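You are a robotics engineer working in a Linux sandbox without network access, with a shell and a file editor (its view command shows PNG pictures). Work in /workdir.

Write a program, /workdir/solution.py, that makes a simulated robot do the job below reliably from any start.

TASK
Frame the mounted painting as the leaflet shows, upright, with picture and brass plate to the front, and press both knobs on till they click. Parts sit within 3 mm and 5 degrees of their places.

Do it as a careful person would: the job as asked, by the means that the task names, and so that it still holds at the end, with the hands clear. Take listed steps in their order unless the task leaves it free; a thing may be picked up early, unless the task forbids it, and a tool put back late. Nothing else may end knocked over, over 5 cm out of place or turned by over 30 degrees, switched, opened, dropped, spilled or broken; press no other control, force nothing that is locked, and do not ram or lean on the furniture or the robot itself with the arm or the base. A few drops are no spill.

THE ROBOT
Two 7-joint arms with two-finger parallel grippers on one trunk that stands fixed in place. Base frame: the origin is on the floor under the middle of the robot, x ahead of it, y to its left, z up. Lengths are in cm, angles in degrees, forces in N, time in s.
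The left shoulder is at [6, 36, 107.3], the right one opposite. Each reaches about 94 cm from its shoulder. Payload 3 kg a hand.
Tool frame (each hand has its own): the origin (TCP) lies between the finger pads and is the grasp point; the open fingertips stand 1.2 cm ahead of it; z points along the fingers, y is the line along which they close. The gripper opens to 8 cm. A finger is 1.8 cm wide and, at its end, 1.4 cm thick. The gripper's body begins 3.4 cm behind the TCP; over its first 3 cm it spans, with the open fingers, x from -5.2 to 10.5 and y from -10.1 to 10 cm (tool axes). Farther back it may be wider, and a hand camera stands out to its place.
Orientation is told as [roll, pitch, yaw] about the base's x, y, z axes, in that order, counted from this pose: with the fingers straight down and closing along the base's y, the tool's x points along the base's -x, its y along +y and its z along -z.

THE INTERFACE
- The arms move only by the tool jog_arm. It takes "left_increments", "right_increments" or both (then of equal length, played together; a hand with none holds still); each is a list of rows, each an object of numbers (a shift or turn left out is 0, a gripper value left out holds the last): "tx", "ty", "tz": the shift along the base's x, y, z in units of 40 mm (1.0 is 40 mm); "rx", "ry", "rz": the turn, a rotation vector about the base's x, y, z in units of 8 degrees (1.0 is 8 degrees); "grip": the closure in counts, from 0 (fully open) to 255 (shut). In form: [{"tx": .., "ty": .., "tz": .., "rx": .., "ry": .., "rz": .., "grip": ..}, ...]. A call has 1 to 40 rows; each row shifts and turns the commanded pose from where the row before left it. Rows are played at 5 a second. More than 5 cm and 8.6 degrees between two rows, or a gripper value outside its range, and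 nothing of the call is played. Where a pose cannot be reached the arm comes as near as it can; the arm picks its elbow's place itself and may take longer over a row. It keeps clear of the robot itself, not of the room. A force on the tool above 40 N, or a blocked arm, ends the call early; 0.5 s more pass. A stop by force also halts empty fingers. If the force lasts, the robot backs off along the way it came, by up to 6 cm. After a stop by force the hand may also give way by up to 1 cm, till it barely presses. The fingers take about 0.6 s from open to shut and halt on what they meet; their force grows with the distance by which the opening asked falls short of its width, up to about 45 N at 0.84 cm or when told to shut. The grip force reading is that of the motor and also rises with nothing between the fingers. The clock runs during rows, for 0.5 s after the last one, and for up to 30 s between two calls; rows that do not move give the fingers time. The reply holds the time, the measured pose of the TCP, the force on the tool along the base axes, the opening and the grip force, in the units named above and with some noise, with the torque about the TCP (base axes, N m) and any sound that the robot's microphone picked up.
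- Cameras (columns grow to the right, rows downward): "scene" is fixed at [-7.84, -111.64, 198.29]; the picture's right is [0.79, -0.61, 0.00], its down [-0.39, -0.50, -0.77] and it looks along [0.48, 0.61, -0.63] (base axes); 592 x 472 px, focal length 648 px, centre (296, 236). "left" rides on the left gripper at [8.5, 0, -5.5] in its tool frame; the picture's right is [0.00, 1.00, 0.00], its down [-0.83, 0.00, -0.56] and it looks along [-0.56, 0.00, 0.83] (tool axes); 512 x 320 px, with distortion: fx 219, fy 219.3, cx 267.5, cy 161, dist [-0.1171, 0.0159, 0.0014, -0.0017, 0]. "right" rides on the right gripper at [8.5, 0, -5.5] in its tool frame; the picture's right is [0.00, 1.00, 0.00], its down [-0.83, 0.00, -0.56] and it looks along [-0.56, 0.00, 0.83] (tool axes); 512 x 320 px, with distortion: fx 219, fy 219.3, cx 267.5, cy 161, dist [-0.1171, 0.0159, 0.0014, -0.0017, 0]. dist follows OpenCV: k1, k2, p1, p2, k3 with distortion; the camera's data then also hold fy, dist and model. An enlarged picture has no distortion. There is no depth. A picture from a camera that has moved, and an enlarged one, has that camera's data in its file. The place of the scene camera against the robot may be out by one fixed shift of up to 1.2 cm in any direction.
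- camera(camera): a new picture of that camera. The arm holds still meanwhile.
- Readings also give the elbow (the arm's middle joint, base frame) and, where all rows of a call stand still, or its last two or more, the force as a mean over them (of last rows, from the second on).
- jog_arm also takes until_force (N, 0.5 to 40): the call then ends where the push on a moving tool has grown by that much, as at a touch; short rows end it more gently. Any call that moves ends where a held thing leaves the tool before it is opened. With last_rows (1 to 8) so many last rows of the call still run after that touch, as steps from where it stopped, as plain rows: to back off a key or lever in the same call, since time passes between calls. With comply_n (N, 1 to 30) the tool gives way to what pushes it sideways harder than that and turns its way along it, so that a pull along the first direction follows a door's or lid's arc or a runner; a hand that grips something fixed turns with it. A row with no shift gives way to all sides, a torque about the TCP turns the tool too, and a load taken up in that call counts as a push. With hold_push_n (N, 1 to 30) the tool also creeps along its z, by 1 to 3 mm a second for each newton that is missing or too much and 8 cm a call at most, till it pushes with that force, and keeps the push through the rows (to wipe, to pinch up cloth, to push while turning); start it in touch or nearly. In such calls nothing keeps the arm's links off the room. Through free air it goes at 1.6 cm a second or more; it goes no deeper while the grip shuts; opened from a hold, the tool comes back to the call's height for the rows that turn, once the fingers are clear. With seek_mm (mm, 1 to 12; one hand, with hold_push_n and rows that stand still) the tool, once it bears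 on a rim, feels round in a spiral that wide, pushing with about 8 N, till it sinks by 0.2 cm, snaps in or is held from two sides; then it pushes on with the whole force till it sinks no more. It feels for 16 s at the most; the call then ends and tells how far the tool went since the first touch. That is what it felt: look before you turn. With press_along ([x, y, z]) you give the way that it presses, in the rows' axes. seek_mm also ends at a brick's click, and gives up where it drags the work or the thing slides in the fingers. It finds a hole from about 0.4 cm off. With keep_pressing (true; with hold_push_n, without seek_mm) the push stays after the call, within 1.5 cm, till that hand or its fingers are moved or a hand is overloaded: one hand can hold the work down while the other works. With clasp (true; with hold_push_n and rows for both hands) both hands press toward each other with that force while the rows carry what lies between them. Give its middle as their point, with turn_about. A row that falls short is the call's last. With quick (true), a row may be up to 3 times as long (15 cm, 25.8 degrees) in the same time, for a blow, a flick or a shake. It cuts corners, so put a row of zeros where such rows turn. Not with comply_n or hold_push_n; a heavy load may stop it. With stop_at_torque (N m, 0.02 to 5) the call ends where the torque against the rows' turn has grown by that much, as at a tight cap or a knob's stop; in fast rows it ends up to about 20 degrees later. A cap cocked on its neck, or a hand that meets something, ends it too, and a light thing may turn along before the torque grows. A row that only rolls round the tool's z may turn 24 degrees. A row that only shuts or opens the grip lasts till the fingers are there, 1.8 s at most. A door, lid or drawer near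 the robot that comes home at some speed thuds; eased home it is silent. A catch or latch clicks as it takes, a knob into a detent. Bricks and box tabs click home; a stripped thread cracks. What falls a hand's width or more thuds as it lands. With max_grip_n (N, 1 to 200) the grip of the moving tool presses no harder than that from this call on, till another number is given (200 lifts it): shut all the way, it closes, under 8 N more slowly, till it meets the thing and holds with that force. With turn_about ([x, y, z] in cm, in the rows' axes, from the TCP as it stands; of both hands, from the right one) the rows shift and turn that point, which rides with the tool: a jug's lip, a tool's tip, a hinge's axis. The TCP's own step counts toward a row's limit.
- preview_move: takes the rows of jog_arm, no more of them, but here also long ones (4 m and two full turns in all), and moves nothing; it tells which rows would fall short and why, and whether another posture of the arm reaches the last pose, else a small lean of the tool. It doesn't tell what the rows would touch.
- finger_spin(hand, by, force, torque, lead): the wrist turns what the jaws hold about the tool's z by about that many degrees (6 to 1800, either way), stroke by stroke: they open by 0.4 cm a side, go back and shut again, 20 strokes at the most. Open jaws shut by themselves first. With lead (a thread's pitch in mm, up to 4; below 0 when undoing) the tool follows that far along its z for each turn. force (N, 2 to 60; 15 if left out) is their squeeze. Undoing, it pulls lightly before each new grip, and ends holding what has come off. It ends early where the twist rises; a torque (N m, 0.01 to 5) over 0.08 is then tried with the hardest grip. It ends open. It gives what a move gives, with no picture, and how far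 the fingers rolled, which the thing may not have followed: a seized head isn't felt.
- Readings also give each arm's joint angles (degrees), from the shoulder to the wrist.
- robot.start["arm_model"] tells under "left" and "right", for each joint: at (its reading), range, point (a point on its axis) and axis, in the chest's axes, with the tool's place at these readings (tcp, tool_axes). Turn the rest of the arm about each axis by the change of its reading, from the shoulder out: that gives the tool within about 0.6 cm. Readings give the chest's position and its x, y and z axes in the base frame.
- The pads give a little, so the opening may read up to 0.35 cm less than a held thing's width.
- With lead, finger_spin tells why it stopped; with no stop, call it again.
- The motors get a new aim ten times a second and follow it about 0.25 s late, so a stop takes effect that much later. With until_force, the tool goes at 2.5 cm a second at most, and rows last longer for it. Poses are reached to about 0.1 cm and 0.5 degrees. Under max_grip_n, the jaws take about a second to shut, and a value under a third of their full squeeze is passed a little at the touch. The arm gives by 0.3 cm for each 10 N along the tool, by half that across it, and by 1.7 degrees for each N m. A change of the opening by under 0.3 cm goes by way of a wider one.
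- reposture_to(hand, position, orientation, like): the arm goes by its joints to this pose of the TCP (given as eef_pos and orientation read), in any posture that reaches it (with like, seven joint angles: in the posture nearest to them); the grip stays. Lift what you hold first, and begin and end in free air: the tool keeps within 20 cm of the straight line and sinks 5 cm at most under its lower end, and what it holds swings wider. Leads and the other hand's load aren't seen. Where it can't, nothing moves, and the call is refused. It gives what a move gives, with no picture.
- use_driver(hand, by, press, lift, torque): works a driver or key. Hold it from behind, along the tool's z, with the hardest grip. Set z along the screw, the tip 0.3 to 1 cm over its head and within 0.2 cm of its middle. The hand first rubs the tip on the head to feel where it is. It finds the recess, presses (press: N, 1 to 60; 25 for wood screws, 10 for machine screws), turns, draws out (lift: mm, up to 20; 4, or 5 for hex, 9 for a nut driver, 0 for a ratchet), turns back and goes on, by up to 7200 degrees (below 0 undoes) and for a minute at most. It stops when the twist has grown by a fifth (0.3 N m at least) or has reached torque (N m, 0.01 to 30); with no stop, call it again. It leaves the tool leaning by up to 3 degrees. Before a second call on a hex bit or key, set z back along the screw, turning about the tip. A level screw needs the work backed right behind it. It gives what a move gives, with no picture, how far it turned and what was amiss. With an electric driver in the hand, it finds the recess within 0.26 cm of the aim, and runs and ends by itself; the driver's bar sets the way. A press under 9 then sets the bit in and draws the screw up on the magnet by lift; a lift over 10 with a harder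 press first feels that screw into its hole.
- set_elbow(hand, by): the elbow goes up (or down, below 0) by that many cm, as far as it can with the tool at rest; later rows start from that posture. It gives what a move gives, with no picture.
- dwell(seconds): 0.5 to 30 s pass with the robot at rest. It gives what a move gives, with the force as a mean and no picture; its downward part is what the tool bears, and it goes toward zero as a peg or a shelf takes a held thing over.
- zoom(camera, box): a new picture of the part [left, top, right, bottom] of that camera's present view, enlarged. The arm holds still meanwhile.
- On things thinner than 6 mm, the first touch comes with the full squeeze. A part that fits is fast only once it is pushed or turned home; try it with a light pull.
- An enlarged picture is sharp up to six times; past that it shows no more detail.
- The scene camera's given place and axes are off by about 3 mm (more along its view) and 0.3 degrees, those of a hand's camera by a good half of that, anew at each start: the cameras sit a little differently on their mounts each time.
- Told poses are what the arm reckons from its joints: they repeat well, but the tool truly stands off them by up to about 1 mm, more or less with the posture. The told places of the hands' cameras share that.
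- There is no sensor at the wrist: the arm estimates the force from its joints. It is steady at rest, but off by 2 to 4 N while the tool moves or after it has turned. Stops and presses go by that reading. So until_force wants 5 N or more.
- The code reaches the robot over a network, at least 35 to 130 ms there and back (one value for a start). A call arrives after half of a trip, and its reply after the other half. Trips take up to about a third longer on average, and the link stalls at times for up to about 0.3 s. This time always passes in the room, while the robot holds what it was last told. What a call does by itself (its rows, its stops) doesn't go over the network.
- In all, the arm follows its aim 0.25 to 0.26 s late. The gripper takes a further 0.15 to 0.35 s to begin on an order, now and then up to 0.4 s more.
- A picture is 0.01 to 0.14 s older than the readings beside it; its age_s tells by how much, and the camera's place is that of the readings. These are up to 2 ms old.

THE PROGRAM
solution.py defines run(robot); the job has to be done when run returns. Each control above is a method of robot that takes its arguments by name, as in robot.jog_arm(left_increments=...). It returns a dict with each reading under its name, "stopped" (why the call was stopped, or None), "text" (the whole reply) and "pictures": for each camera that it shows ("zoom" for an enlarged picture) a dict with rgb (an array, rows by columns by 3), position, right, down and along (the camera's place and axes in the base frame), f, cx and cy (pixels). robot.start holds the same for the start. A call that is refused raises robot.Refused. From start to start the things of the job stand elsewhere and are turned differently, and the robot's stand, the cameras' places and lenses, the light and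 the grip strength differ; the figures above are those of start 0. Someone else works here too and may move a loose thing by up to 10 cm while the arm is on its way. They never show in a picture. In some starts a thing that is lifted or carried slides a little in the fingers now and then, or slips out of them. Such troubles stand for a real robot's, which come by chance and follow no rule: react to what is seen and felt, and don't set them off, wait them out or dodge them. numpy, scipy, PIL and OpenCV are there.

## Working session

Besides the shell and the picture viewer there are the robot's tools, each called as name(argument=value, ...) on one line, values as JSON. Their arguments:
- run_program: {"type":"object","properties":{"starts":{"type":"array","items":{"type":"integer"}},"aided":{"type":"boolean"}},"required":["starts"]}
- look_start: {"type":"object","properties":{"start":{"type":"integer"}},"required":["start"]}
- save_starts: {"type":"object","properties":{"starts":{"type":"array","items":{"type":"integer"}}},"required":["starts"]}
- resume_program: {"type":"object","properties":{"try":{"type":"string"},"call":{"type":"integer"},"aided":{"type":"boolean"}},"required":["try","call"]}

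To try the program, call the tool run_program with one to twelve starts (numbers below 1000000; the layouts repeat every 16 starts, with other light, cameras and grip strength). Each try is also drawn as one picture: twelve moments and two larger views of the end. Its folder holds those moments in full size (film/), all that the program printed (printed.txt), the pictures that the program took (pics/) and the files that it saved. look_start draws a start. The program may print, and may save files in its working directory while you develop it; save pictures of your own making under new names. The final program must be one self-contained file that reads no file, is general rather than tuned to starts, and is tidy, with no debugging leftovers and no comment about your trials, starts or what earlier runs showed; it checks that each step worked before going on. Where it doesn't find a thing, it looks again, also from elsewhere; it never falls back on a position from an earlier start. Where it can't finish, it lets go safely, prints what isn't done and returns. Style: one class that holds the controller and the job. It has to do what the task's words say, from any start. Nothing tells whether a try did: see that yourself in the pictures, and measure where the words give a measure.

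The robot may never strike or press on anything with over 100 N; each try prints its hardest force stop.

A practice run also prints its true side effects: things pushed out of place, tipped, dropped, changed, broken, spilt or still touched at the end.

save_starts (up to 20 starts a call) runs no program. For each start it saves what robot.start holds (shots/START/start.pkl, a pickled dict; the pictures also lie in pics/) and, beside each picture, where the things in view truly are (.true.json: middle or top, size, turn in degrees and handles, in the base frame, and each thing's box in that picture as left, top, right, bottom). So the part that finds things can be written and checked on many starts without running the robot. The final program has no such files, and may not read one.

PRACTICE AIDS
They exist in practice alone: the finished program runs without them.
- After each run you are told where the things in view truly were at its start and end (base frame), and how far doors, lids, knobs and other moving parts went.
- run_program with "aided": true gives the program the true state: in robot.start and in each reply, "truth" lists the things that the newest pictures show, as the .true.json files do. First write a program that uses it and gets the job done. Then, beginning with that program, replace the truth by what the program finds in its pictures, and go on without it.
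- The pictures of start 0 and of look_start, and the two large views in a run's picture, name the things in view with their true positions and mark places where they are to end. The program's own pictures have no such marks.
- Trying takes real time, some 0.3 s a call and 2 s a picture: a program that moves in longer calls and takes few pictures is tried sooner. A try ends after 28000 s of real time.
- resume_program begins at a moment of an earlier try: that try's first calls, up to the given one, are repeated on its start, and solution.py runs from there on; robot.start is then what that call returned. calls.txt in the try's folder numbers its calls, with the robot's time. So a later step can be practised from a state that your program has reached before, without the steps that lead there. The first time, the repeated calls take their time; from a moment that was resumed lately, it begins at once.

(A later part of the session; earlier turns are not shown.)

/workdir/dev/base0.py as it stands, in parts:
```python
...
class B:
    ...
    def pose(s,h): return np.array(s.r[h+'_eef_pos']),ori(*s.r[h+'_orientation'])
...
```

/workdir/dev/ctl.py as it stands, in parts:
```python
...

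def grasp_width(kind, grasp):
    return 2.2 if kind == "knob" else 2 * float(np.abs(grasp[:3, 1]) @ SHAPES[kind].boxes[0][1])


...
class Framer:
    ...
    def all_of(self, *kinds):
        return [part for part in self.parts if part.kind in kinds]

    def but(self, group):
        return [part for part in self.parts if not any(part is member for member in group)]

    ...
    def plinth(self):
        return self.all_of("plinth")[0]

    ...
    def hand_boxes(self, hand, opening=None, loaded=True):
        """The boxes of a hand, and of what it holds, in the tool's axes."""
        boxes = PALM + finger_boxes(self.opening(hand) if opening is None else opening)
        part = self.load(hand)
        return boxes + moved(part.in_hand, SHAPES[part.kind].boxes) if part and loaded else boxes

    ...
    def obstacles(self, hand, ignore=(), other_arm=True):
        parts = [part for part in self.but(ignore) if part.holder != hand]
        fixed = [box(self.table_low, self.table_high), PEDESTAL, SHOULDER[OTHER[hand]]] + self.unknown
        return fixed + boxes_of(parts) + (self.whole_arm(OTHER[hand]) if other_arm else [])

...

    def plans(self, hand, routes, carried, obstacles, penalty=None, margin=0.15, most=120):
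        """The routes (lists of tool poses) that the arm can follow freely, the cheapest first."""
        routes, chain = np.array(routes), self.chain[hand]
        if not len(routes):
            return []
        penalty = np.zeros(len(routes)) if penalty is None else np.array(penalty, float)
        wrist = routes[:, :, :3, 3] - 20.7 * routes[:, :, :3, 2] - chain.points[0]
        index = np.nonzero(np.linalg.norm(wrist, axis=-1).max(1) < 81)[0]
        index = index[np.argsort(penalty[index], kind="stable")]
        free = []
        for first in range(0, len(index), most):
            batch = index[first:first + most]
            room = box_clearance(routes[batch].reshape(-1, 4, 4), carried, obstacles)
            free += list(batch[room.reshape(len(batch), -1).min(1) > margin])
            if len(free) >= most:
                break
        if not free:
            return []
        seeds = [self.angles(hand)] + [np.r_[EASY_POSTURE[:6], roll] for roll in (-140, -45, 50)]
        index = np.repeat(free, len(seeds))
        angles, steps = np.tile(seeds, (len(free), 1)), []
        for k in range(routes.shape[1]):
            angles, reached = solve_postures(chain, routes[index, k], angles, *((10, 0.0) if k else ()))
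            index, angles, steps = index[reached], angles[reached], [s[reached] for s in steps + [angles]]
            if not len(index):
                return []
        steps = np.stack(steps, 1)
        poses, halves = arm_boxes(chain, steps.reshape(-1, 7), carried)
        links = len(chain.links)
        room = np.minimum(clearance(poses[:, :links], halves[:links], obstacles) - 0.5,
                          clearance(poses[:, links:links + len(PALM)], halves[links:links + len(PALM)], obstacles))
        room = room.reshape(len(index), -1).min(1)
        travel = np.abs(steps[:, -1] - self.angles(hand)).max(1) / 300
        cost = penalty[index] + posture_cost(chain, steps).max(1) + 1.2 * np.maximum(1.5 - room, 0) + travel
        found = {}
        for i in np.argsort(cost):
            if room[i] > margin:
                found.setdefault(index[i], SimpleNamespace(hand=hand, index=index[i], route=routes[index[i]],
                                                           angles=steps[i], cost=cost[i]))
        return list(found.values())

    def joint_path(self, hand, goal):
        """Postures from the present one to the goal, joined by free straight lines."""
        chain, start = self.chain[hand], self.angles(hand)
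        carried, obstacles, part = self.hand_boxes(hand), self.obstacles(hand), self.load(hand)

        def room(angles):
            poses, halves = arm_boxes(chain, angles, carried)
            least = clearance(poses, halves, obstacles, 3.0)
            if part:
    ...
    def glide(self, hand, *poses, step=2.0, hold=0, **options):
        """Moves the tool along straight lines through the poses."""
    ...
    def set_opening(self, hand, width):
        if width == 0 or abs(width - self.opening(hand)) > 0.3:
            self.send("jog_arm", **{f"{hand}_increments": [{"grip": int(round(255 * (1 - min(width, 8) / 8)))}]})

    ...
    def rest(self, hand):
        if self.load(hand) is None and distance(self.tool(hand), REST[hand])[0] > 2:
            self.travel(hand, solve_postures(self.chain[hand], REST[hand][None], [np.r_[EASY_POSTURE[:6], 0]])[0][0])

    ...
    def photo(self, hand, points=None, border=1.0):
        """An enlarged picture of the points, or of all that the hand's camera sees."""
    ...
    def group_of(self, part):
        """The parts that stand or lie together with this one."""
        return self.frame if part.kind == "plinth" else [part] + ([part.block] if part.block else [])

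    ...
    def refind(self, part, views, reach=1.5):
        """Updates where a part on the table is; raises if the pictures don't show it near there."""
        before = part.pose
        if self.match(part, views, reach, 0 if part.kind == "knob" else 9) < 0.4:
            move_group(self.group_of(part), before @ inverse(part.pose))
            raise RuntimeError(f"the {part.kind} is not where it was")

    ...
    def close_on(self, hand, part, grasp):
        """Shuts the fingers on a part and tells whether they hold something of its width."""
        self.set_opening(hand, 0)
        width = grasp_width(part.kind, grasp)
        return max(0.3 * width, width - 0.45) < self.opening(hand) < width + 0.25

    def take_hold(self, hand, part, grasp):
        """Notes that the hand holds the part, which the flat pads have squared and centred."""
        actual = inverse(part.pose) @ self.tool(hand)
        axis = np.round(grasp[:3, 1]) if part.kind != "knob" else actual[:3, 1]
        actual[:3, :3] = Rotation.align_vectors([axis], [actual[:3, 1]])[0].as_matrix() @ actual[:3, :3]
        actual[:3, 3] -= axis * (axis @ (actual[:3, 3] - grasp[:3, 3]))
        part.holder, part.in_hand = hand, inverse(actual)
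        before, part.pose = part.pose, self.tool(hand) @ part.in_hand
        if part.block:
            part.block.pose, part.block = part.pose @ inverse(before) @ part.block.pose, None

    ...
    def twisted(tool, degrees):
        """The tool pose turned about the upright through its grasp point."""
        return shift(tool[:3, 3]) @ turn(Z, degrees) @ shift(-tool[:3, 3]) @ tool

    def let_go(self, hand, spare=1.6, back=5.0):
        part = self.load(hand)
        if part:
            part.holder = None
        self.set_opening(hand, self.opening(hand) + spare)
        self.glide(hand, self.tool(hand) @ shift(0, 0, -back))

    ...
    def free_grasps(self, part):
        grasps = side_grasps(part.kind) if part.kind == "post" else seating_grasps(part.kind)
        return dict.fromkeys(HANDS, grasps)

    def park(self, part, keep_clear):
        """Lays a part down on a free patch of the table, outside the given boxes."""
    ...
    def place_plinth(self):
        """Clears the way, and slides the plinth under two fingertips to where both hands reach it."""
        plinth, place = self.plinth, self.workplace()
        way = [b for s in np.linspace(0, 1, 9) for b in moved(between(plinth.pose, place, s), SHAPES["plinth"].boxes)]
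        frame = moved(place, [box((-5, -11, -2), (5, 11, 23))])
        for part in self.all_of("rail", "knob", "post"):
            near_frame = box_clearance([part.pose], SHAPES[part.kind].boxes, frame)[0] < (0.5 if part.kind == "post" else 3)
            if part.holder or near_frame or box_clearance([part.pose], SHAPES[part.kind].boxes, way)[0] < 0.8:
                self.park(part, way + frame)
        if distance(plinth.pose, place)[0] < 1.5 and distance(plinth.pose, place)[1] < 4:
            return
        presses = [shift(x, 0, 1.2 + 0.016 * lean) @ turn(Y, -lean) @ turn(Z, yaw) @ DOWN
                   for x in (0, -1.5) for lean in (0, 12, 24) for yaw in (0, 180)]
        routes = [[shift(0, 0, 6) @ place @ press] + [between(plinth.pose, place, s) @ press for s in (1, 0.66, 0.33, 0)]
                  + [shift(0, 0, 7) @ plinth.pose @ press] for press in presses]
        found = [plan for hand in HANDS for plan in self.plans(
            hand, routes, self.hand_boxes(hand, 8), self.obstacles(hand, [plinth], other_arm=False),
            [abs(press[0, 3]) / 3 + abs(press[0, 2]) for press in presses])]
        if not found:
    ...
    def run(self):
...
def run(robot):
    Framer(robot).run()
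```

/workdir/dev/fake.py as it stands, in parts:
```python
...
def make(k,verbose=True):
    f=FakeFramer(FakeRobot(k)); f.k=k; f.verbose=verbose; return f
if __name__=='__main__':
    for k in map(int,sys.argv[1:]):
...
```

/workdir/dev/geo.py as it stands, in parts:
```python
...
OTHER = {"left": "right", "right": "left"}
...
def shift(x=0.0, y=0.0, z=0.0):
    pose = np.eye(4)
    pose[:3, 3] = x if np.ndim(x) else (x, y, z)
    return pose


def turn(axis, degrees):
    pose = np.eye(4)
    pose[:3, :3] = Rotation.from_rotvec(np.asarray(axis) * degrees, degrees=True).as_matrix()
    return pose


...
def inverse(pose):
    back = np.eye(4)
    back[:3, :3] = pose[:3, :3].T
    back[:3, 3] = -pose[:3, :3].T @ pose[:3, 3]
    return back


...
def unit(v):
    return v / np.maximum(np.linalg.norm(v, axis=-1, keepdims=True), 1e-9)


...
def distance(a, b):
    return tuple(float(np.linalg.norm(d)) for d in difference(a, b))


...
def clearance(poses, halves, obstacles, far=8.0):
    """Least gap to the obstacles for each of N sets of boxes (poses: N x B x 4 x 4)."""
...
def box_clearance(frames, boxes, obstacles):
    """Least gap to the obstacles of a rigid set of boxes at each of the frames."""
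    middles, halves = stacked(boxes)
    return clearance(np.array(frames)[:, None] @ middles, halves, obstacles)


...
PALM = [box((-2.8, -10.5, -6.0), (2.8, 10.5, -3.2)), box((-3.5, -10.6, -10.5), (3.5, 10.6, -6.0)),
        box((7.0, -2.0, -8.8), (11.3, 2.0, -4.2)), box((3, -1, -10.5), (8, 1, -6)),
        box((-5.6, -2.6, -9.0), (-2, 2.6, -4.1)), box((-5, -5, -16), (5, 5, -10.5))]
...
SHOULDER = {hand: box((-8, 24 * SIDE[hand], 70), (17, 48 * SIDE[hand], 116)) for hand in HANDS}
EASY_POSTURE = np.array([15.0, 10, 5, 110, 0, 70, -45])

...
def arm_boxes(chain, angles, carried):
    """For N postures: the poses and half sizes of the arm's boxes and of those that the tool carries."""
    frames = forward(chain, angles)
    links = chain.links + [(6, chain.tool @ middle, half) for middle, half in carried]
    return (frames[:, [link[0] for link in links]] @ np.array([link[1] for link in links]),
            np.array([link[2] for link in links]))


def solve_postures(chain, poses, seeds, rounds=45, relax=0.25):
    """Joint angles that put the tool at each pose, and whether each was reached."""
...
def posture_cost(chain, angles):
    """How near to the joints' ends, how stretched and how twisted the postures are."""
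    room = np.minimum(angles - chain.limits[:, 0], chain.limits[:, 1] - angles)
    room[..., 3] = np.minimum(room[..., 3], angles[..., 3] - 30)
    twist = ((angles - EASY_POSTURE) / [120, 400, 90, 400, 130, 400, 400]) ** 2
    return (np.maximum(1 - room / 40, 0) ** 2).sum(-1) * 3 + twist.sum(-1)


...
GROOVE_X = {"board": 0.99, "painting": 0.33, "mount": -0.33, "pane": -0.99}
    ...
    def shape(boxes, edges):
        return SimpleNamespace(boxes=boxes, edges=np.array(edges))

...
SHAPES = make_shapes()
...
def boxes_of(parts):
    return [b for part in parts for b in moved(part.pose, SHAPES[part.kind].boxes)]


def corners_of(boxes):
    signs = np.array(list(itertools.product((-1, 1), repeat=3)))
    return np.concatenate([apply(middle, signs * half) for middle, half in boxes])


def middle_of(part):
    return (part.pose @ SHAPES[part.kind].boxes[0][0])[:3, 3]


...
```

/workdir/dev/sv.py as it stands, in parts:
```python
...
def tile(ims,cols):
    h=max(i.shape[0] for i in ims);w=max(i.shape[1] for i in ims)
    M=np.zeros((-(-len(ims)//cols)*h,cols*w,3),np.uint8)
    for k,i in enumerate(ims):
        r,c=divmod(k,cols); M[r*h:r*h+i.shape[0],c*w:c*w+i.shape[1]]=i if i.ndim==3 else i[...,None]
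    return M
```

```bash
cd /workdir/dev; export OMP_NUM_THREADS=1 OPENBLAS_NUM_THREADS=1; cat > why.py <<'E'
from fake import *
def why(f,part,hand,grasps,back,lift,spare,twists=(0,)):
    obs=f.obstacles(hand,[part] if part.kind in GROOVE_X else [],other_arm=False)
    names=['table','ped','shoulder']+[p.kind for p in f.but([part] if part.kind in GROOVE_X else []) if p.holder!=hand for b in SHAPES[p.kind].boxes]
    chain=f.chain[hand]; rows=[]
    for g,pen in grasps:
        if not(abs((part.pose @ g)[2, 1]) < 0.2 and (part.pose @ g)[2, 2] < 0.05): continue
        for tw in twists:
            t=f.twisted(part.pose@g,tw)
            route=np.array([shift(0,0,lift)@t,t,t@shift(0,0,-back/2),t@shift(0,0,-back)])
            wr=np.linalg.norm(route[:,:3,3]-20.7*route[:,:3,2]-chain.points[0],axis=1).max()
            if wr>85: continue
            car=f.hand_boxes(hand,grasp_width(part.kind,g)+spare)
            rooms=[box_clearance(route,car,[o]).min() for o in obs]
            seeds=np.array([np.r_[EASY_POSTURE[:6],r] for r in(-140,-45,50)])
            q,ok=solve_postures(chain,np.repeat(route[1:2],3,0),seeds)
            lr=[(round(float(clearance(*arm_boxes(chain,qq,[]),[o]).min()),1),n) for qq in q[ok][:1] for o,n in zip(obs,names)]
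            rows.append((g[:3,3].round(1),g[:3,2].round(2),t[:3,0].round(1),tw,round(wr),names[int(np.argmin(rooms))],round(min(rooms),1),q[ok][:1].round(),min(lr) if lr else None))
    return rows
if __name__=='__main__':
    k=int(sys.argv[1]); f=make(k,True)
    orig=f.pick
    def pick(part,choices):
        try: orig(part,choices)
        except RuntimeError:
            print(part.kind,part.pose); print([(p.kind,middle_of(p).round()) for p in f.parts])
            for h,g in choices.items():
                R=why(f,part,h,g,4.5 if part.kind in GROOVE_X else 6.5,4,3 if part.kind in GROOVE_X else 1,(0,15,-15) if part.kind in GROOVE_X else (0,))
                print(h,len(g),len(R))
                R=[r for r in R if len(r[7])] or R
                for r in R[:40]: print('  ',*r)
            raise
    f.pick=pick
    f.run()
E
python3 why.py 0 2>&1 | cut -c1-250 | tail -70
```

```text
[('leaflet', array([106., -19.,  88.])), ('plinth', array([64., -6., 76.])), ('block', array([ 69., -48.,  76.])), ('block', array([74., 19., 76.])), ('block', array([90., 10., 76.])), ('block', array([ 84., -40.,  76.])), ('pane', array([ 69., -48.,
left 44 11
   [0.  4.9 6. ] [ 0.   -0.87 -0.5 ] [ 0.  -0.5  0.9] 15 85 block 2.6 [] None
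   [0.  4.9 6. ] [ 0.   -0.71 -0.71] [-0.1  0.7 -0.7] 15 85 table 1.6 [] None
   [0.  4.9 6. ] [ 0.   -0.87 -0.5 ] [-0.   0.5 -0.9] 15 85 table -1.1 [] None
   [0.  4.9 9. ] [ 0.   -0.71 -0.71] [-0.1  0.7 -0.7] 15 84 table 4.6 [] None
   [0.  4.9 9. ] [ 0.   -0.87 -0.5 ] [-0.   0.5 -0.9] 15 84 table 1.9 [] None
   [ 0.   4.9 12. ] [ 0.   -0.87 -0.5 ] [-0.   0.5 -0.9] 15 84 mount 4.9 [] None
   [ 0.   4.9 12. ] [ 0.   -0.97 -0.26] [-0.   0.3 -1. ] 15 85 table 2.7 [] None
   [ 0.   4.9 15. ] [ 0.   -0.97 -0.26] [ 0.  -0.3  1. ] 15 84 mount 4.9 [] None
   [ 0.   4.9 15. ] [ 0. -1. -0.] [0. 0. 1.] 15 85 mount 4.9 [] None
   [ 0.   4.9 15. ] [ 0.   -0.97 -0.26] [-0.   0.3 -1. ] 15 84 mount 4.9 [] None
   [ 0.   4.9 15. ] [ 0. -1. -0.] [-0. -0. -1.] 15 85 table 4.3 [] None
right 46 36
   [ 0.  -4.9  6. ] [ 0.    0.71 -0.71] [-0.3 -0.6 -0.7] -15 82 table 1.5 [] None
   [ 0.  -4.9  6. ] [ 0.    0.87 -0.5 ] [-0.1 -0.5 -0.9] 0 85 table -1.1 [] None
   [ 0.  -4.9  6. ] [ 0.    0.87 -0.5 ] [-0.2 -0.4 -0.9] -15 81 table -1.1 [] None
   [ 0.  -4.9  6. ] [ 0.    0.97 -0.26] [-0.1 -0.3 -1. ] 0 85 table -3.3 [] None
   [ 0.  -4.9  6. ] [ 0.    0.97 -0.26] [-0.1 -0.2 -1. ] -15 80 table -3.3 [] None
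   [ 0.  -4.9  6. ] [ 0.  1. -0.] [-0.  0. -1.] -15 81 table -4.6 [] None
   [ 0.  -4.9  6. ] [ 0.    0.87 -0.5 ] [0.1 0.5 0.9] 0 85 block 2.6 [] None
   [ 0.  -4.9  6. ] [ 0.    0.87 -0.5 ] [0.2 0.4 0.9] -15 81 block 2.6 [] None
   [ 0.  -4.9  6. ] [ 0.    0.97 -0.26] [0.1 0.3 1. ] 0 85 table 2.2 [] None
   [ 0.  -4.9  6. ] [ 0.    0.97 -0.26] [0.1 0.2 1. ] -15 80 table 2.2 [] None
   [ 0.  -4.9  6. ] [ 0.  1. -0.] [ 0. -0.  1.] -15 81 table 1.0 [] None
   [ 0.  -4.9  9. ] [ 0.    0.71 -0.71] [-0.3 -0.6 -0.7] -15 82 mount 4.5 [] None
   [ 0.  -4.9  9. ] [ 0.    0.87 -0.5 ] [-0.1 -0.5 -0.9] 0 84 table 1.9 [] None
   [ 0.  -4.9  9. ] [ 0.    0.87 -0.5 ] [-0.2 -0.4 -0.9] -15 80 table 1.9 [] None
   [ 0.  -4.9  9. ] [ 0.    0.97 -0.26] [-0.1 -0.3 -1. ] 0 84 table -0.3 [] None
   [ 0.  -4.9  9. ] [ 0.    0.97 -0.26] [-0.1 -0.2 -1. ] -15 80 table -0.3 [] None
   [ 0.  -4.9  9. ] [ 0.  1. -0.] [-0.  0. -1.] 0 85 table -1.7 [] None
   [ 0.  -4.9  9. ] [ 0.  1. -0.] [-0.  0. -1.] -15 81 table -1.7 [] None
   [ 0.  -4.9  9. ] [ 0.  1. -0.] [ 0. -0.  1.] 0 85 table 4.0 [] None
   [ 0.  -4.9  9. ] [ 0.  1. -0.] [ 0. -0.  1.] -15 81 table 4.0 [] None
   [ 0.  -4.9 12. ] [ 0.    0.87 -0.5 ] [-0.1 -0.5 -0.9] 0 84 table 4.9 [] None
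   [ 0.  -4.9 12. ] [ 0.    0.87 -0.5 ] [-0.2 -0.4 -0.9] -15 80 mount 4.6 [] None
   [ 0.  -4.9 12. ] [ 0.    0.97 -0.26] [-0.1 -0.3 -1. ] 0 83 table 2.7 [] None
   [ 0.  -4.9 12. ] [ 0.    0.97 -0.26] [-0.1 -0.2 -1. ] -15 79 table 2.7 [] None
   [ 0.  -4.9 12. ] [ 0.  1. -0.] [-0.  0. -1.] 0 84 table 1.3 [] None
   [ 0.  -4.9 12. ] [ 0.  1. -0.] [-0.  0. -1.] -15 80 table 1.3 [] None
   [ 0.  -4.9 12. ] [ 0.  1. -0.] [ 0. -0.  1.] 0 84 leaflet 6.5 [] None
   [ 0.  -4.9 12. ] [ 0.  1. -0.] [ 0. -0.  1.] -15 80 mount 5.5 [] None
   [ 0.  -4.9 15. ] [ 0.    0.97 -0.26] [-0.1 -0.3 -1. ] 0 83 table 5.7 [] None
   [ 0.  -4.9 15. ] [ 0.    0.97 -0.26] [-0.1 -0.2 -1. ] -15 79 mount 5.3 [] None
   [ 0.  -4.9 15. ] [ 0.  1. -0.] [-0.  0. -1.] 0 84 table 4.3 [] None
   [ 0.  -4.9 15. ] [ 0.  1. -0.] [-0.  0. -1.] -15 79 table 4.3 [] None
   [ 0.  -4.9 15. ] [ 0.    0.97 -0.26] [0.1 0.3 1. ] 0 83 mount 7.6 [] None
   [ 0.  -4.9 15. ] [ 0.    0.97 -0.26] [0.1 0.2 1. ] -15 79 mount 5.3 [] None
   [ 0.  -4.9 15. ] [ 0.  1. -0.] [ 0. -0.  1.] 0 84 leaflet 7.9 [] None
   [ 0.  -4.9 15. ] [ 0.  1. -0.] [ 0. -0.  1.] -15 79 mount 5.5 [] None
Traceback (most recent call last):
  File "/workdir/dev/why.py", line 34, in <module>
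    f.run()
    ~~~~~^^
  File "/tmp/sol_fake.py", line 1320, in run
    self.install(part)
    ~~~~~~~~~~~~^^^^^^
  File "/tmp/sol_fake.py", line 1276, in install
    plan = self.fetch(part)
  File "/tmp/sol_fake.py", line 1245, in fetch
    self.pick(part, {hand: proper[hand] + [(grasp, penalty + (4 if proper[OTHER[hand]] else 9))
    ~~~~~~~~~^^^^^^^^^^^^^^^^^^^^^^^^^^^^^^^^^^^^^^^^^^^^^^^^^^^^^^^^^^^^^^^^^^^^^^^^^^^^^^^^^^
  File "/workdir/dev/why.py", line 24, in pick
    try: orig(part,choices)
         ~~~~^^^^^^^^^^^^^^
  File "/tmp/sol_fake.py", line 1012, in pick
    raise RuntimeError(f"no hand can get at the {part.kind}")
RuntimeError: no hand can get at the board
```

```bash
cd /workdir/dev; export OMP_NUM_THREADS=1 OPENBLAS_NUM_THREADS=1; (python3 why.py 2 2>&1 | cut -c1-700 | grep -v '^  File\|^    [a-z~^]' | head -60) > /tmp/w2.txt & (python3 why.py 9 2>&1 | cut -c1-700 | grep -v '^  File\|^    [a-z~^]' | head -70) > /tmp/w9.txt; wait; cat /tmp/w2.txt /tmp/w9.txt
```

```text
  hold right rail at [-0.  -0.   1.5] z [ 0.  0. -1.] tool [ 60.49 -17.66  76.5 ] [ 0. -0. -1.] q [ 13.  35.   5. 120.  -7.  25. -53.] cpu 0.6
  hold right post at [-0.45  0.    7.  ] z [ 1. -0. -0.] tool [74.18 -1.84 77.05] [-0. -0. -1.] q [  21.   63.    9.   64.  -11.   53. -151.] cpu 1.4
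  hold right knob at [ 0.   -0.    1.55] z [-0. -0. -1.] tool [70.65 -6.94 76.55] [-0.  0. -1.] q [  18.   53.    8.   85.   -9.   43. -121.] cpu 2.5
  hold right knob at [-0.    0.    1.55] z [-0.  0. -1.] tool [ 67.81 -12.88  76.55] [-0.  0. -1.] q [  14.   45.    7.   99.   -8.   36. -124.] cpu 3.5
post [[ -0.     0.13   0.99  68.8 ]
 [ -0.     0.99  -0.13 -31.94]
 [ -1.    -0.    -0.    76.6 ]
 [  0.     0.     0.     1.  ]]
[('leaflet', array([104., -15.,  88.])), ('plinth', array([64., -6., 76.])), ('block', array([ 68., -46.,  76.])), ('block', array([67., 14., 76.])), ('block', array([ 84., -45.,  76.])), ('block', array([88.,  7., 76.])), ('pane', array([ 68., -46.,  84.])), ('mount', array([67., 14., 84.])), ('board', array([88.,  7., 84.])), ('painting', array([ 84., -45.,  84.])), ('rail', array([ 60., -32.,  76.])), ('post', array([ 66., -62.,  77.])), ('post', array([ 78., -33.,  77.])), ('knob', array([ 58., -64.,  76.])), ('knob', array([ 78., -64.,  76.]))]
left 175 0
right 177 34
   [-0.4  0.   1.5] [ 1. -0. -0.] [-1.   0.1  0. ] 0 65 pane -2.6 [[  9.  43.  -6. 104.   7.  34.   7.]] (2.6, 'pane')
   [-0.4  0.   1.4] [ 0.97 -0.    0.26] [-1.   0.1 -0.3] 0 60 pane -1.3 [[ 18.  41. -12. 114.  19.  11.  -1.]] (2.5, 'pane')
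   [-0.4  0.   1.6] [ 0.97 -0.   -0.26] [-1.   0.1  0.3] 0 72 pane -2.5 [[ 6. 49. -3. 89.  6. 58.  7.]] (-0.0, 'pane')
   [-0.4  0.   1.3] [ 0.87 -0.    0.5 ] [-0.9  0.1 -0.5] 0 55 rail -1.4 [[ 14.  45.   0. 110.  74. -11. -55.]] (5.7, 'rail')
   [-0.4  0.   1.7] [ 0.87 -0.   -0.5 ] [-0.9  0.1  0.5] 0 78 pane -2.0 [[ 3. 60. -2. 67.  6. 83.  7.]] (-0.0, 'pane')
   [-0.4  0.   1.5] [ 1. -0. -0.] [ 1.  -0.1 -0. ] 0 65 pane -2.6 [[  -5.   43.    9.  104.  -10.   34. -162.]] (2.5, 'pane')
   [-0.4  0.   1.4] [ 0.97 -0.    0.26] [ 1.  -0.1  0.3] 0 60 pane -1.3 [[  -2.   41.    4.  114.  -23.   12. -150.]] (4.0, 'pane')
   [-0.4  0.   1.3] [ 0.87 -0.    0.5 ] [ 0.9 -0.1  0.5] 0 55 pane -0.1 [[  18.   44.  -19.  119.  -24.  -12. -139.]] (6.6, 'pane')
   [-0.4  0.   3.5] [ 1. -0. -0.] [-1.   0.1  0. ] 0 67 pane -2.6 [[ 8. 45. -6. 99.  7. 37.  6.]] (1.7, 'pane')
   [-0.4  0.   3.4] [ 0.97 -0.    0.26] [-1.   0.1 -0.3] 0 62 pane -2.5 [[ 16.  44. -12. 109.  17.  14.   0.]] (2.6, 'pane')
   [-0.4  0.   3.6] [ 0.97 -0.   -0.26] [-1.   0.1  0.3] 0 74 pane -1.1 [[ 5. 52. -3. 82.  6. 61.  7.]] (-0.8, 'pane')
   [-0.4  0.   3.3] [ 0.87 -0.    0.5 ] [-0.9  0.1 -0.5] 0 57 pane -2.1 [[ 21.  47.  -9. 107.  69.  -6. -46.]] (5.4, 'rail')
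   [-0.4  0.   3.7] [ 0.87 -0.   -0.5 ] [-0.9  0.1  0.5] 0 80 painting -1.6 [[ 2. 66. -1. 56.  5. 88.  7.]] (0.1, 'painting')
   [-0.4  0.   3.4] [ 0.97 -0.    0.26] [ 1.  -0.1  0.3] 0 62 pane -2.5 [[  -3.   43.    5.  109.  -22.   14. -152.]] (2.5, 'pane')
   [-0.4  0.   3.3] [ 0.87 -0.    0.5 ] [ 0.9 -0.1  0.5] 0 57 pane -2.1 [[  15.   45.  -16.  115.  -30.  -10. -136.]] (5.1, 'pane')
   [-0.4  0.   5.5] [ 1. -0. -0.] [-1.   0.1  0. ] 0 69 pane -0.8 [[ 8. 48. -6. 93.  7. 39.  6.]] (0.3, 'pane')
   [-0.4  0.   5.4] [ 0.97 -0.    0.26] [-1.   0.1 -0.3] 0 64 pane -2.6 [[ 15.  46. -11. 105.  15.  16.   1.]] (2.3, 'pane')
   [-0.4  0.   5.6] [ 0.97 -0.   -0.26] [-1.   0.1  0.3] 0 76 painting 0.3 [[ 4. 56. -3. 75.  6. 64.  7.]] (0.4, 'painting')
   [-0.4  0.   5.3] [ 0.87 -0.    0.5 ] [-0.9  0.1 -0.5] 0 59 pane -2.5 [[ 22.  49. -12. 105.  60.  -3. -37.]] (3.7, 'pane')
   [-0.4  0.   5.4] [ 0.97 -0.    0.26] [ 1.  -0.1  0.3] 0 64 pane -2.6 [[  -4.   45.    6.  104.  -21.   17. -153.]] (1.4, 'pane')
   [-0.4  0.   5.3] [ 0.87 -0.    0.5 ] [ 0.9 -0.1  0.5] 0 59 pane -2.5 [[  11.   47.  -13.  110.  -33.   -7. -134.]] (3.0, 'pane')
   [-0.4  0.   7. ] [ 1. -0. -0.] [-1.   0.1  0. ] 0 70 post 0.5 [[ 7. 50. -5. 89.  6. 41.  6.]] (-0.6, 'pane')
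   [-0.4  0.   6.9] [ 0.97 -0.    0.26] [-1.   0.1 -0.3] 0 65 pane -2.6 [[ 14.  47. -11. 101.  14.  18.   2.]] (1.3, 'pane')
   [-0.4  0.   7.1] [ 0.97 -0.   -0.26] [-1.   0.1  0.3] 0 77 painting -1.2 [[ 4. 59. -3. 69.  5. 67.  7.]] (0.3, 'painting')
   [-0.4  0.   6.8] [ 0.87 -0.    0.5 ] [-0.9  0.1 -0.5] 0 61 pane -2.5 [[ 22.  51. -13. 103.  54.  -2. -31.]] (2.0, 'pane')
   [-0.4  0.   6.9] [ 0.97 -0.    0.26] [ 1.  -0.1  0.3] 0 65 pane -2.6 [[  -4.   47.    6.  101.  -20.   19. -154.]] (0.7, 'pane')
   [-0.4  0.   6.8] [ 0.87 -0.    0.5 ] [ 0.9 -0.1  0.5] 0 61 pane -2.5 [[   8.   48.  -11.  106.  -35.   -4. -134.]] (1.6, 'pane')
   [-0.4  0.   8.5] [ 1. -0. -0.] [-1.   0.1  0. ] 0 72 post 0.5 [[ 7. 53. -5. 84.  6. 44.  7.]] (0.5, 'pane')
   [-0.4  0.   8.4] [ 0.97 -0.    0.26] [-1.   0.1 -0.3] 0 67 pane -2.1 [[ 13.  49. -11.  97.  13.  20.   3.]] (0.2, 'pane')
   [-0.4  0.   8.3] [ 0.87 -0.    0.5 ] [-0.9  0.1 -0.5] 0 62 pane -2.6 [[ 22.  52. -14. 101.  49.  -0. -26.]] (0.9, 'pane')
   [-0.4  0.   8.3] [ 0.87 -0.    0.5 ] [ 0.9 -0.1  0.5] 0 62 pane -2.6 [[   6.   49.   -8.  103.  -35.   -2. -135.]] (0.6, 'pane')
   [-0.4  0.  10.3] [ 0.87 -0.    0.5 ] [-0.9  0.1 -0.5] 0 64 pane -2.5 [[ 21.  54. -15.  97.  43.   2. -20.]] (0.5, 'pane')
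   [-0.4  0.  10.3] [ 0.87 -0.    0.5 ] [ 0.9 -0.1  0.5] 0 64 pane -2.5 [[   3.   51.   -5.   98.  -35.    1. -137.]] (-0.6, 'pane')
   [-0.4  0.  12.3] [ 0.87 -0.    0.5 ] [-0.9  0.1 -0.5] 0 66 post -3.0 [[ 20.  56. -16.  93.  37.   4. -15.]] (-0.8, 'pane')
Traceback (most recent call last):
RuntimeError: no hand can get at the post
  hold right rail at [ 0.  -0.   1.5] z [-0. -0. -1.] tool [ 59.8  -22.89  76.5 ] [-0.  0. -1.] q [  9.  33.   4. 124.  -6.  23. -74.] cpu 0.5
  hold right post at [-0.45  0.    8.5 ] z [ 1.  0. -0.] tool [66.54  1.19 77.05] [ 0.  0. -1.] q [  22.   53.   11.   85.  -13.   44. -135.] cpu 1.5
  hold right knob at [-0.    0.    1.55] z [-0.  0. -1.] tool [ 65.41 -11.19  76.55] [-0.  0. -1.] q [  16.   43.    7.  104.   -9.   34. -125.] cpu 2.3
  hold right post at [-0.45  0.    8.5 ] z [ 1.  0. -0.] tool [ 74.45 -29.77  77.05] [-0. -0. -1.] q [ 8. 48. -3. 92.  4. 40.  4.] cpu 5.0
  hold left post at [-0.   0.  17.4] z [ 0. -0. -1.] tool [ 75.49  19.61 104.57] [-0.06 -0.71 -0.7 ] q [  2.  33.   1.  82.  47.  74. -42.] cpu 6.3
  hold right post at [-0.45  0.    8.5 ] z [ 1.  0. -0.] tool [ 65.69 -63.61  77.05] [ 0.  0. -1.] q [-20.  44.  -5. 100.   6.  36.  23.] cpu 7.5
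  hold left post at [ 0.   0.  17.4] z [-0.  0. -1.] tool [72.27 -8.08 98.51] [ 0.19 -0.6  -0.77] q [  16.   39.   19.   86.   30.   30. -153.] cpu 8.5
  hold left board at [ 0.    4.95 12.  ] z [-0.   -0.87 -0.5 ] tool [87.88 12.18 87.6 ] [ 0.15 -0.85 -0.5 ] q [   2.   75.   14.   40.   53.   61. -101.] cpu 10.4
  hold right board at [-0.  -0.  16.8] z [ 0.  0. -1.] tool [72.41  9.3  98.73] [ 0.27  0.33 -0.91] q [ 24.  41.  13.  80.  -1.  36. -44.] cpu 11.5
  hold right painting at [ 0.  -0.  16.8] z [-0.  0. -1.] tool [ 83.43 -44.18  92.39] [-0.01  0.01 -1.  ] q [ -6.  54.   0.  56.   0.  70. -65.] cpu 12.7
  hold left mount at [ 0.  -0.  16.8] z [-0.  0. -1.] tool [68.87 19.61 92.4 ] [-0.02 -0.01 -1.  ] q [ 11.  27.   4. 103.  -2.  51. -60.] cpu 14.0
  hold right pane at [-0.   0.  16.8] z [ 0. -0. -1.] tool [ 70.32 -48.64  92.39] [ 0.  0. -1.] q [ -11.   28.   -0.  102.    0.   50. -138.] cpu 15.3
  hold right rail at [0.  0.  1.5] z [-0.  0. -1.] tool [ 60.  -32.   76.5] [-0.  0. -1.] q [  4.  32.  -0. 127.   0.  22. -88.] cpu 16.5
knob [[  1.     0.07   0.    65.76]
 [ -0.07   1.    -0.   -23.37]
 [ -0.     0.     1.    75.  ]
 [  0.     0.     0.     1.  ]]
[('leaflet', array([106.,  -8.,  88.])), ('plinth', array([64., -6., 76.])), ('block', array([ 71., -49.,  76.])), ('block', array([69., 20., 76.])), ('block', array([89.,  7., 76.])), ('block', array([ 83., -44.,  76.])), ('pane', array([63., -6., 86.])), ('mount', array([64., -6., 86.])), ('board', array([65., -6., 86.])), ('painting', array([64., -6., 86.])), ('rail', array([64., -6., 96.])), ('post', array([64.,  1., 86.])), ('post', array([ 64., -13.,  86.])), ('knob', array([ 66., -23.,  76.])), ('knob', array([ 68., -36.,  76.]))]
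left 24 24
   [0.  0.  1.6] [ 0.  0. -1.] [-0.9 -0.4  0. ] 0 85 post -1.7 [] None
   [0.  0.  1.6] [ 0.  0. -1.] [-0.6 -0.8  0. ] 0 85 knob 0.2 [] None
   [0.  0.  1.6] [ 0.  0. -1.] [-0.1 -1.  -0. ] 0 85 table 0.3 [] None
   [0.  0.  1.6] [-0.  0. -1.] [ 0.4 -0.9 -0. ] 0 85 knob 0.2 [] None
   [0.  0.  1.6] [-0.  0. -1.] [ 1.  -0.1 -0. ] 0 85 post -1.5 [] None
   [0.  0.  1.6] [-0. -0. -1.] [ 0.9  0.4 -0. ] 0 85 post -1.7 [] None
   [0.  0.  1.6] [-0.  0. -1.] [ 0.8 -0.6 -0. ] 0 85 knob 0.2 [] None
   [0.  0.  1.6] [-0. -0. -1.] [ 0.6  0.8 -0. ] 0 85 knob 0.2 [] None
   [0.  0.  1.6] [ 0. -0. -1.] [-0.4  0.9  0. ] 0 85 post -0.9 [] None
   [0.  0.  1.6] [ 0. -0. -1.] [-0.8  0.6  0. ] 0 85 knob 0.2 [] None
   [0.  0.  1.6] [-0. -0. -1.] [0.1 1.  0. ] 0 85 post -1.2 [] None
   [0.  0.  1.6] [ 0.  0. -1.] [-1.   0.1  0. ] 0 85 post -1.5 [] None
   [0.  0.  1.6] [ 0. -0. -1.] [-0.4  0.9  0. ] 0 85 post -0.9 [] None
   [0.  0.  1.6] [ 0. -0. -1.] [-0.8  0.6  0. ] 0 85 knob 0.2 [] None
   [0.  0.  1.6] [ 0.  0. -1.] [-1.   0.1  0. ] 0 85 post -1.5 [] None
   [0.  0.  1.6] [-0. -0. -1.] [0.1 1.  0. ] 0 85 post -1.2 [] None
   [0.  0.  1.6] [ 0.  0. -1.] [-0.1 -1.  -0. ] 0 85 table 0.3 [] None
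   [0.  0.  1.6] [-0.  0. -1.] [ 1.  -0.1 -0. ] 0 85 post -1.5 [] None
   [0.  0.  1.6] [-0.  0. -1.] [ 0.4 -0.9 -0. ] 0 85 knob 0.2 [] None
   [0.  0.  1.6] [-0.  0. -1.] [ 0.8 -0.6 -0. ] 0 85 knob 0.2 [] None
   [0.  0.  1.6] [-0. -0. -1.] [ 0.6  0.8 -0. ] 0 85 knob 0.2 [] None
   [0.  0.  1.6] [ 0.  0. -1.] [-0.9 -0.4  0. ] 0 85 post -1.7 [] None
   [0.  0.  1.6] [ 0.  0. -1.] [-0.6 -0.8  0. ] 0 85 knob 0.2 [] None
   [0.  0.  1.6] [-0. -0. -1.] [ 0.9  0.4 -0. ] 0 85 post -1.7 [] None
right 36 36
   [0.  0.  1.6] [ 0.  0. -1.] [-1.   0.1  0. ] 0 62 post -1.5 [[ 16.  39.  -4. 112.   5.  29.  13.]] (-0.7, 'rail')
   [0.  0.  1.6] [ 0.  0. -1.] [-0.1 -1.  -0. ] 0 62 table 0.3 [[ 12.  39.  -0. 112.   0.  29. -74.]] (-0.2, 'rail')
   [0.  0.  1.6] [-0.  0. -1.] [ 0.4 -0.9 -0. ] 0 62 knob 0.2 [[  11.   39.    1.  112.   -1.   29. -103.]] (-0.1, 'rail')
   [0.  0.  1.6] [ 0. -0. -1.] [-0.8  0.6  0. ] 0 62 knob 0.2 [[ 14.  39.  -2. 112.   3.  29.  44.]] (-0.5, 'rail')
   [0.  0.  1.6] [-0. -0. -1.] [ 0.9  0.4 -0. ] 0 62 post -1.7 [[ -11.   42.   22.  110.  -28.   33. -176.]] (-0.1, 'post')
   [0.  0.  1.6] [-0. -0. -1.] [ 0.6  0.8 -0. ] 0 62 knob 0.2 [[ -29.   51.   42.  108.  -51.   42. -193.]] (-0.1, 'post')
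   [0.  0.  1.6] [ 0.  0. -1.] [-0.6 -0.8  0. ] 0 62 knob 0.2 [[ 13.  39.  -1. 112.   1.  29. -45.]] (-0.4, 'rail')
   [0.  0.  1.6] [ 0.  0. -1.] [-0.9 -0.4  0. ] 0 62 post -1.7 [[ 14.  39.  -2. 112.   3.  29. -16.]] (-0.5, 'rail')
   [0.  0.  1.6] [-0.  0. -1.] [ 1.  -0.1 -0. ] 0 62 post -1.5 [[   3.   39.    9.  112.  -11.   30. -157.]] (0.8, 'rail')
   [0.  0.  1.6] [-0. -0. -1.] [0.1 1.  0. ] 0 62 post -1.2 [[ 34.  42. -22. 111.  27.  33.  88.]] (-3.1, 'rail')
   [0.  0.  1.6] [ 0. -0. -1.] [-0.4  0.9  0. ] 0 62 post -0.9 [[ 20.  39.  -8. 112.  10.  30.  69.]] (-1.2, 'rail')
   [0.  0.  1.6] [-0.  0. -1.] [ 0.8 -0.6 -0. ] 0 62 knob 0.2 [[   9.   39.    3.  112.   -4.   29. -132.]] (0.1, 'rail')
   [0.  0.  1.6] [ 0.  0. -1.] [-0.9 -0.4  0. ] 0 62 post -1.7 [[ 14.  39.  -2. 112.   3.  29. -16.]] (-0.5, 'rail')
   [0.  0.  1.6] [ 0.  0. -1.] [-0.6 -0.8  0. ] 0 62 knob 0.2 [[ 13.  39.  -1. 112.   1.  29. -45.]] (-0.4, 'rail')
   [0.  0.  1.6] [ 0.  0. -1.] [-0.1 -1.  -0. ] 0 62 table 0.3 [[ 12.  39.  -0. 112.   0.  29. -74.]] (-0.2, 'rail')
   [0.  0.  1.6] [ 0.  0. -1.] [-1.   0.1  0. ] 0 62 post -1.5 [[ 16.  39.  -4. 112.   5.  29.  13.]] (-0.7, 'rail')
   [0.  0.  1.6] [-0. -0. -1.] [ 0.6  0.8 -0. ] 0 62 knob 0.2 [[ -29.   51.   42.  108.  -51.   42. -193.]] (-0.1, 'post')
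   [0.  0.  1.6] [-0. -0. -1.] [ 0.9  0.4 -0. ] 0 62 post -1.7 [[ -11.   42.   22.  110.  -28.   33. -176.]] (-0.1, 'post')
   [0.  0.  1.6] [-0.  0. -1.] [ 0.4 -0.9 -0. ] 0 62 knob 0.2 [[  11.   39.    1.  112.   -1.   29. -103.]] (-0.1, 'rail')
   [0.  0.  1.6] [ 0. -0. -1.] [-0.8  0.6  0. ] 0 62 knob 0.2 [[ 14.  39.  -2. 112.   3.  29.  44.]] (-0.5, 'rail')
   [0.  0.  1.6] [ 0. -0. -1.] [-0.4  0.9  0. ] 0 62 post -0.9 [[ 20.  39.  -8. 112.  10.  30.  69.]] (-1.2, 'rail')
   [0.  0.  1.6] [-0.  0. -1.] [ 0.8 -0.6 -0. ] 0 62 knob 0.2 [[   9.   39.    3.  112.   -4.   29. -132.]] (0.1, 'rail')
   [0.  0.  1.6] [-0.  0. -1.] [ 1.  -0.1 -0. ] 0 62 post -1.5 [[   3.   39.    9.  112.  -11.   30. -157.]] (0.8, 'rail')
   [0.  0.  1.6] [-0. -0. -1.] [0.1 1.  0. ] 0 62 post -1.2 [[ 34.  42. -22. 111.  27.  33.  88.]] (-3.1, 'rail')
   [0.  0.  1.6] [ 0. -0. -1.] [-0.8  0.6  0. ] 0 62 knob 0.2 [[ 14.  39.  -2. 112.   3.  29.  44.]] (-0.5, 'rail')
   [0.  0.  1.6] [ 0. -0. -1.] [-0.4  0.9  0. ] 0 62 post -0.9 [[ 20.  39.  -8. 112.  10.  30.  69.]] (-1.2, 'rail')
```

```bash
cd /workdir/dev; export OMP_NUM_THREADS=1 OPENBLAS_NUM_THREADS=1; cp ctl.py ctl_v1.py; python3 - <<'E'
s=open('ctl.py').read()
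a=s.index('    def plans(self'); b=s.index('    def joint_path')
s=s[:a]+'''    def plans(self, hand, routes, carried, obstacles, penalty=None, margin=0.15, most=120):
        """Some of the routes (lists of tool poses) that the arm can follow freely, the cheapest first."""
        routes = np.array(routes)
        if not len(routes):
            return []
        penalty = np.zeros(len(routes)) if penalty is None else np.array(penalty, float)
        flange = routes[:, :, :3, 3] - FLANGE * routes[:, :, :3, 2] - self.chain[hand].points[0]
        along = (flange * routes[:, :, :3, 2]).sum(-1)
        across = np.sqrt(np.maximum((flange ** 2).sum(-1) - along ** 2, 0))
        index = np.nonzero(np.hypot(along, across - WRIST_OFFSET).max(1) < ARM_LENGTH)[0]
        index = index[np.argsort(penalty[index], kind="stable")]
        free = []
        for first in range(0, len(index), most):
            batch = index[first:first + most]
            room = box_clearance(routes[batch].reshape(-1, 4, 4), carried, obstacles)
            free += list(batch[room.reshape(len(batch), -1).min(1) > margin])
            if len(free) >= most or free and first + most >= len(index):
                found, free = self.follow(hand, routes, free, carried, obstacles, penalty, margin), []
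                if found:
                    return found
        return []

    def follow(self, hand, routes, index, carried, obstacles, penalty, margin):
        """Works out the arm's postures along the chosen routes, and keeps those in which it is free."""
        chain = self.chain[hand]
        seeds = [self.angles(hand)] + [np.r_[EASY_POSTURE[:6], roll] for roll in (-140, -45, 50)]
        angles, index, steps = np.tile(seeds, (len(index), 1)), np.repeat(index, len(seeds)), []
        for k in range(routes.shape[1]):
            angles, reached = solve_postures(chain, routes[index, k], angles, *((12, 0.0) if k else ()))
            index, angles, steps = index[reached], angles[reached], [s[reached] for s in steps + [angles]]
            if not len(index):
                return []
        steps = np.stack(steps, 1)
        poses, halves = arm_boxes(chain, steps.reshape(-1, 7), carried)
        links = len(chain.links)
        room = np.minimum(clearance(poses[:, :links], halves[:links], obstacles) - 0.5,
                          clearance(poses[:, links:links + len(PALM)], halves[links:links + len(PALM)], obstacles))
        room = room.reshape(len(index), -1).min(1)
        travel = np.abs(steps[:, -1] - self.angles(hand)).max(1) / 300
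        cost = penalty[index] + posture_cost(chain, steps).max(1) + 1.2 * np.maximum(1.5 - room, 0) + travel
        found = {}
        for i in np.argsort(cost):
            if room[i] > margin:
                found.setdefault(index[i], SimpleNamespace(hand=hand, index=index[i], route=routes[index[i]],
                                                           angles=steps[i], cost=cost[i]))
        return list(found.values())

'''+s[b:]
a=s.index('        before, part.pose = part.pose, self.tool(hand) @ part.in_hand'); b=s.index('    def let_go')
s=s[:a]+'''        part.pose = self.tool(hand) @ part.in_hand

    def pick_route(self, hand, part, grasp, twist, tilt):
        """The tool's poses for taking a part, from last to first.

        The fingers may come turned (twist) or tipped (tilt) against the part, which they square as
        they shut. A sheet's block that has been turned far that way is drawn in and turned back.
        """
        square = part.pose @ grasp
        tool = shift(square[:3, 3] + 0.02 * abs(tilt) * Z) @ turn(Z, twist) @ turn(np.cross(square[:3, 1], Z), tilt)
        tool = drawn = tool @ shift(-square[:3, 3]) @ square
        if part.block and abs(twist) > 22:
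            foot = part.pose[:3, 3]
            inward = 2.5 * unit((self.chain[hand].points[0] - foot) * [1, 1, 0])
            drawn = shift(foot + inward) @ turn(Z, 18 * np.sign(twist)) @ shift(-foot) @ square
        back, lift = (4.5, 4.0) if part.block else (6.5, 5.0)
        return [shift(0, 0, lift) @ drawn, drawn, tool, tool @ shift(0, 0, -back / 2), tool @ shift(0, 0, -back)]

    def pick_plan(self, part, choices, extra=()):
        """The best way to take a part, or None. choices: for each hand, its grasps with their penalties."""
        found = []
        for hand, grasps in choices.items():
            obstacles = self.obstacles(hand, [part] if part.block else [], other_arm=False) + list(extra)
            alike = {}
            for grasp, penalty in grasps:
                if abs((part.pose @ grasp)[2, 1]) < 0.2 and (part.pose @ grasp)[2, 2] < 0.05:
                    for twist, tilt, spare, risk in approaches(part.kind):
                        opening = round(grasp_width(part.kind, grasp), 1) + spare
                        alike.setdefault(opening, []).append(((grasp, twist, tilt), penalty + risk))
            for opening, options in alike.items():
                routes = [self.pick_route(hand, part, *option[0]) for option in options]
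                for plan in self.plans(hand, routes, self.hand_boxes(hand, opening), obstacles,
                                       [option[1] for option in options])[:1]:
                    plan.approach, plan.opening = options[plan.index][0], opening
                    found.append(plan)
        return min(found, key=lambda plan: plan.cost, default=None)

    def pick(self, part, choices):
        """Takes a part from the table or out of its block."""
        plan = self.pick_plan(part, choices)
        if plan is None:
            raise RuntimeError(f"no hand can get at the {part.kind}")
        hand, grasp = plan.hand, plan.approach[0]
        self.rest(OTHER[hand])
        self.set_opening(hand, plan.opening)
        self.travel(hand, plan.angles[-1])
        self.refind(part, [self.photo(hand, corners_of(boxes_of(self.group_of(part))), 2.5)])
        lifted, drawn, goal, _, start = self.pick_route(hand, part, *plan.approach)
        self.glide(hand, goal @ shift(0, 0, -3.2))
        blocked = self.glide(hand, goal, step=0.5, until_force=9)["stopped"]
        if blocked or not self.close_on(hand, part, grasp):
            self.set_opening(hand, plan.opening)
            self.glide(hand, start)
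            raise RuntimeError(f"the fingers missed the {part.kind}")
        before, block, part.block = part.pose, part.block, None
        self.take_hold(hand, part, grasp)
        if block:
            block.pose = drawn @ part.in_hand @ inverse(before) @ block.pose
        self.glide(hand, drawn, lifted, step=0.8)

'''+s[b:]
s=s.replace('''def grasp_width(kind, grasp):''','''def approaches(kind):
    """How the open fingers may come to a part: twist, tilt, spare opening, and the risk in that."""
    if kind in GROOVE_X:
        return [(side * twist, 0, 3.0 if twist < 22 else 5.0, twist / 10)
                for twist in (0, 8, 15, 21, 30, 38, 45) for side in (1, -1)][1:]
    twists, tilts = (0,) if kind == "knob" else (0, 12, -12, 24, -24), (0,) if kind == "rail" else (0, 10, -10)
    return [(twist, tilt, spare, abs(twist) / 8 + abs(tilt) / 4 + 0.8 * (spare < 2))
            for twist in twists for tilt in tilts for spare in (1.0, 2.0, 3.0) if spare < 3 or abs(twist) > 20]


def grasp_width(kind, grasp):''')
a=s.index('        for part in self.all_of("rail", "knob", "post"):'); b=s.index('        if distance(plinth.pose, place)[0] < 1.5')
s=s[:a]+'''        for part in self.all_of("rail", "knob", "post"):
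            later = way[-1:] if part.kind == "post" else frame
            if (part.holder or box_clearance([part.pose], SHAPES[part.kind].boxes, way)[0] < 0.8
                    or self.pick_plan(part, self.free_grasps(part), later) is None):
                self.park(part, way + frame)
'''+s[b:]
open('ctl.py','w').write(s)
g=open('geo.py').read()
g=g.replace('EASY_POSTURE = ','ARM_LENGTH, WRIST_OFFSET, FLANGE = 71.7, 8.8, 20.7\nEASY_POSTURE = ')
open('geo.py','w').write(g)
E
python3 -c "import fake"; (python3 fake.py 0 1 2 3 4 5 6 7 > /tmp/f0.txt 2>&1 & python3 fake.py 8 9 10 11 12 13 14 15 > /tmp/f1.txt 2>&1; wait); cat /tmp/f0.txt /tmp/f1.txt
```

```text
0 FAIL no hand can get at the board ['install', 'fetch', 'pick'] 21 s
1 OK 352 calls 78 pics 34 s
2 OK 343 calls 76 pics 35 s
3 FAIL no hand can get at the post ['install', 'fetch', 'pick'] 17 s
4 FAIL no hand can get at the board ['install', 'fetch', 'pick'] 22 s
5 FAIL no hand can get at the board ['install', 'fetch', 'pick'] 20 s
6 OK 362 calls 78 pics 44 s
7 FAIL the hands find no way to pass the painting ['install', 'fetch', 'hand_over', 'meet'] 23 s
8 OK 330 calls 74 pics 33 s
9 OK 338 calls 76 pics 33 s
10 FAIL no hand can get at the board ['install', 'fetch', 'pick'] 18 s
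11 FAIL no hand can get at the board ['install', 'fetch', 'pick'] 20 s
12 FAIL no hand can get at the board ['install', 'fetch', 'pick'] 21 s
13 OK 328 calls 74 pics 30 s
14 FAIL the hands find no way to pass the painting ['install', 'fetch', 'hand_over', 'meet'] 23 s
15 OK 338 calls 76 pics 33 s
```

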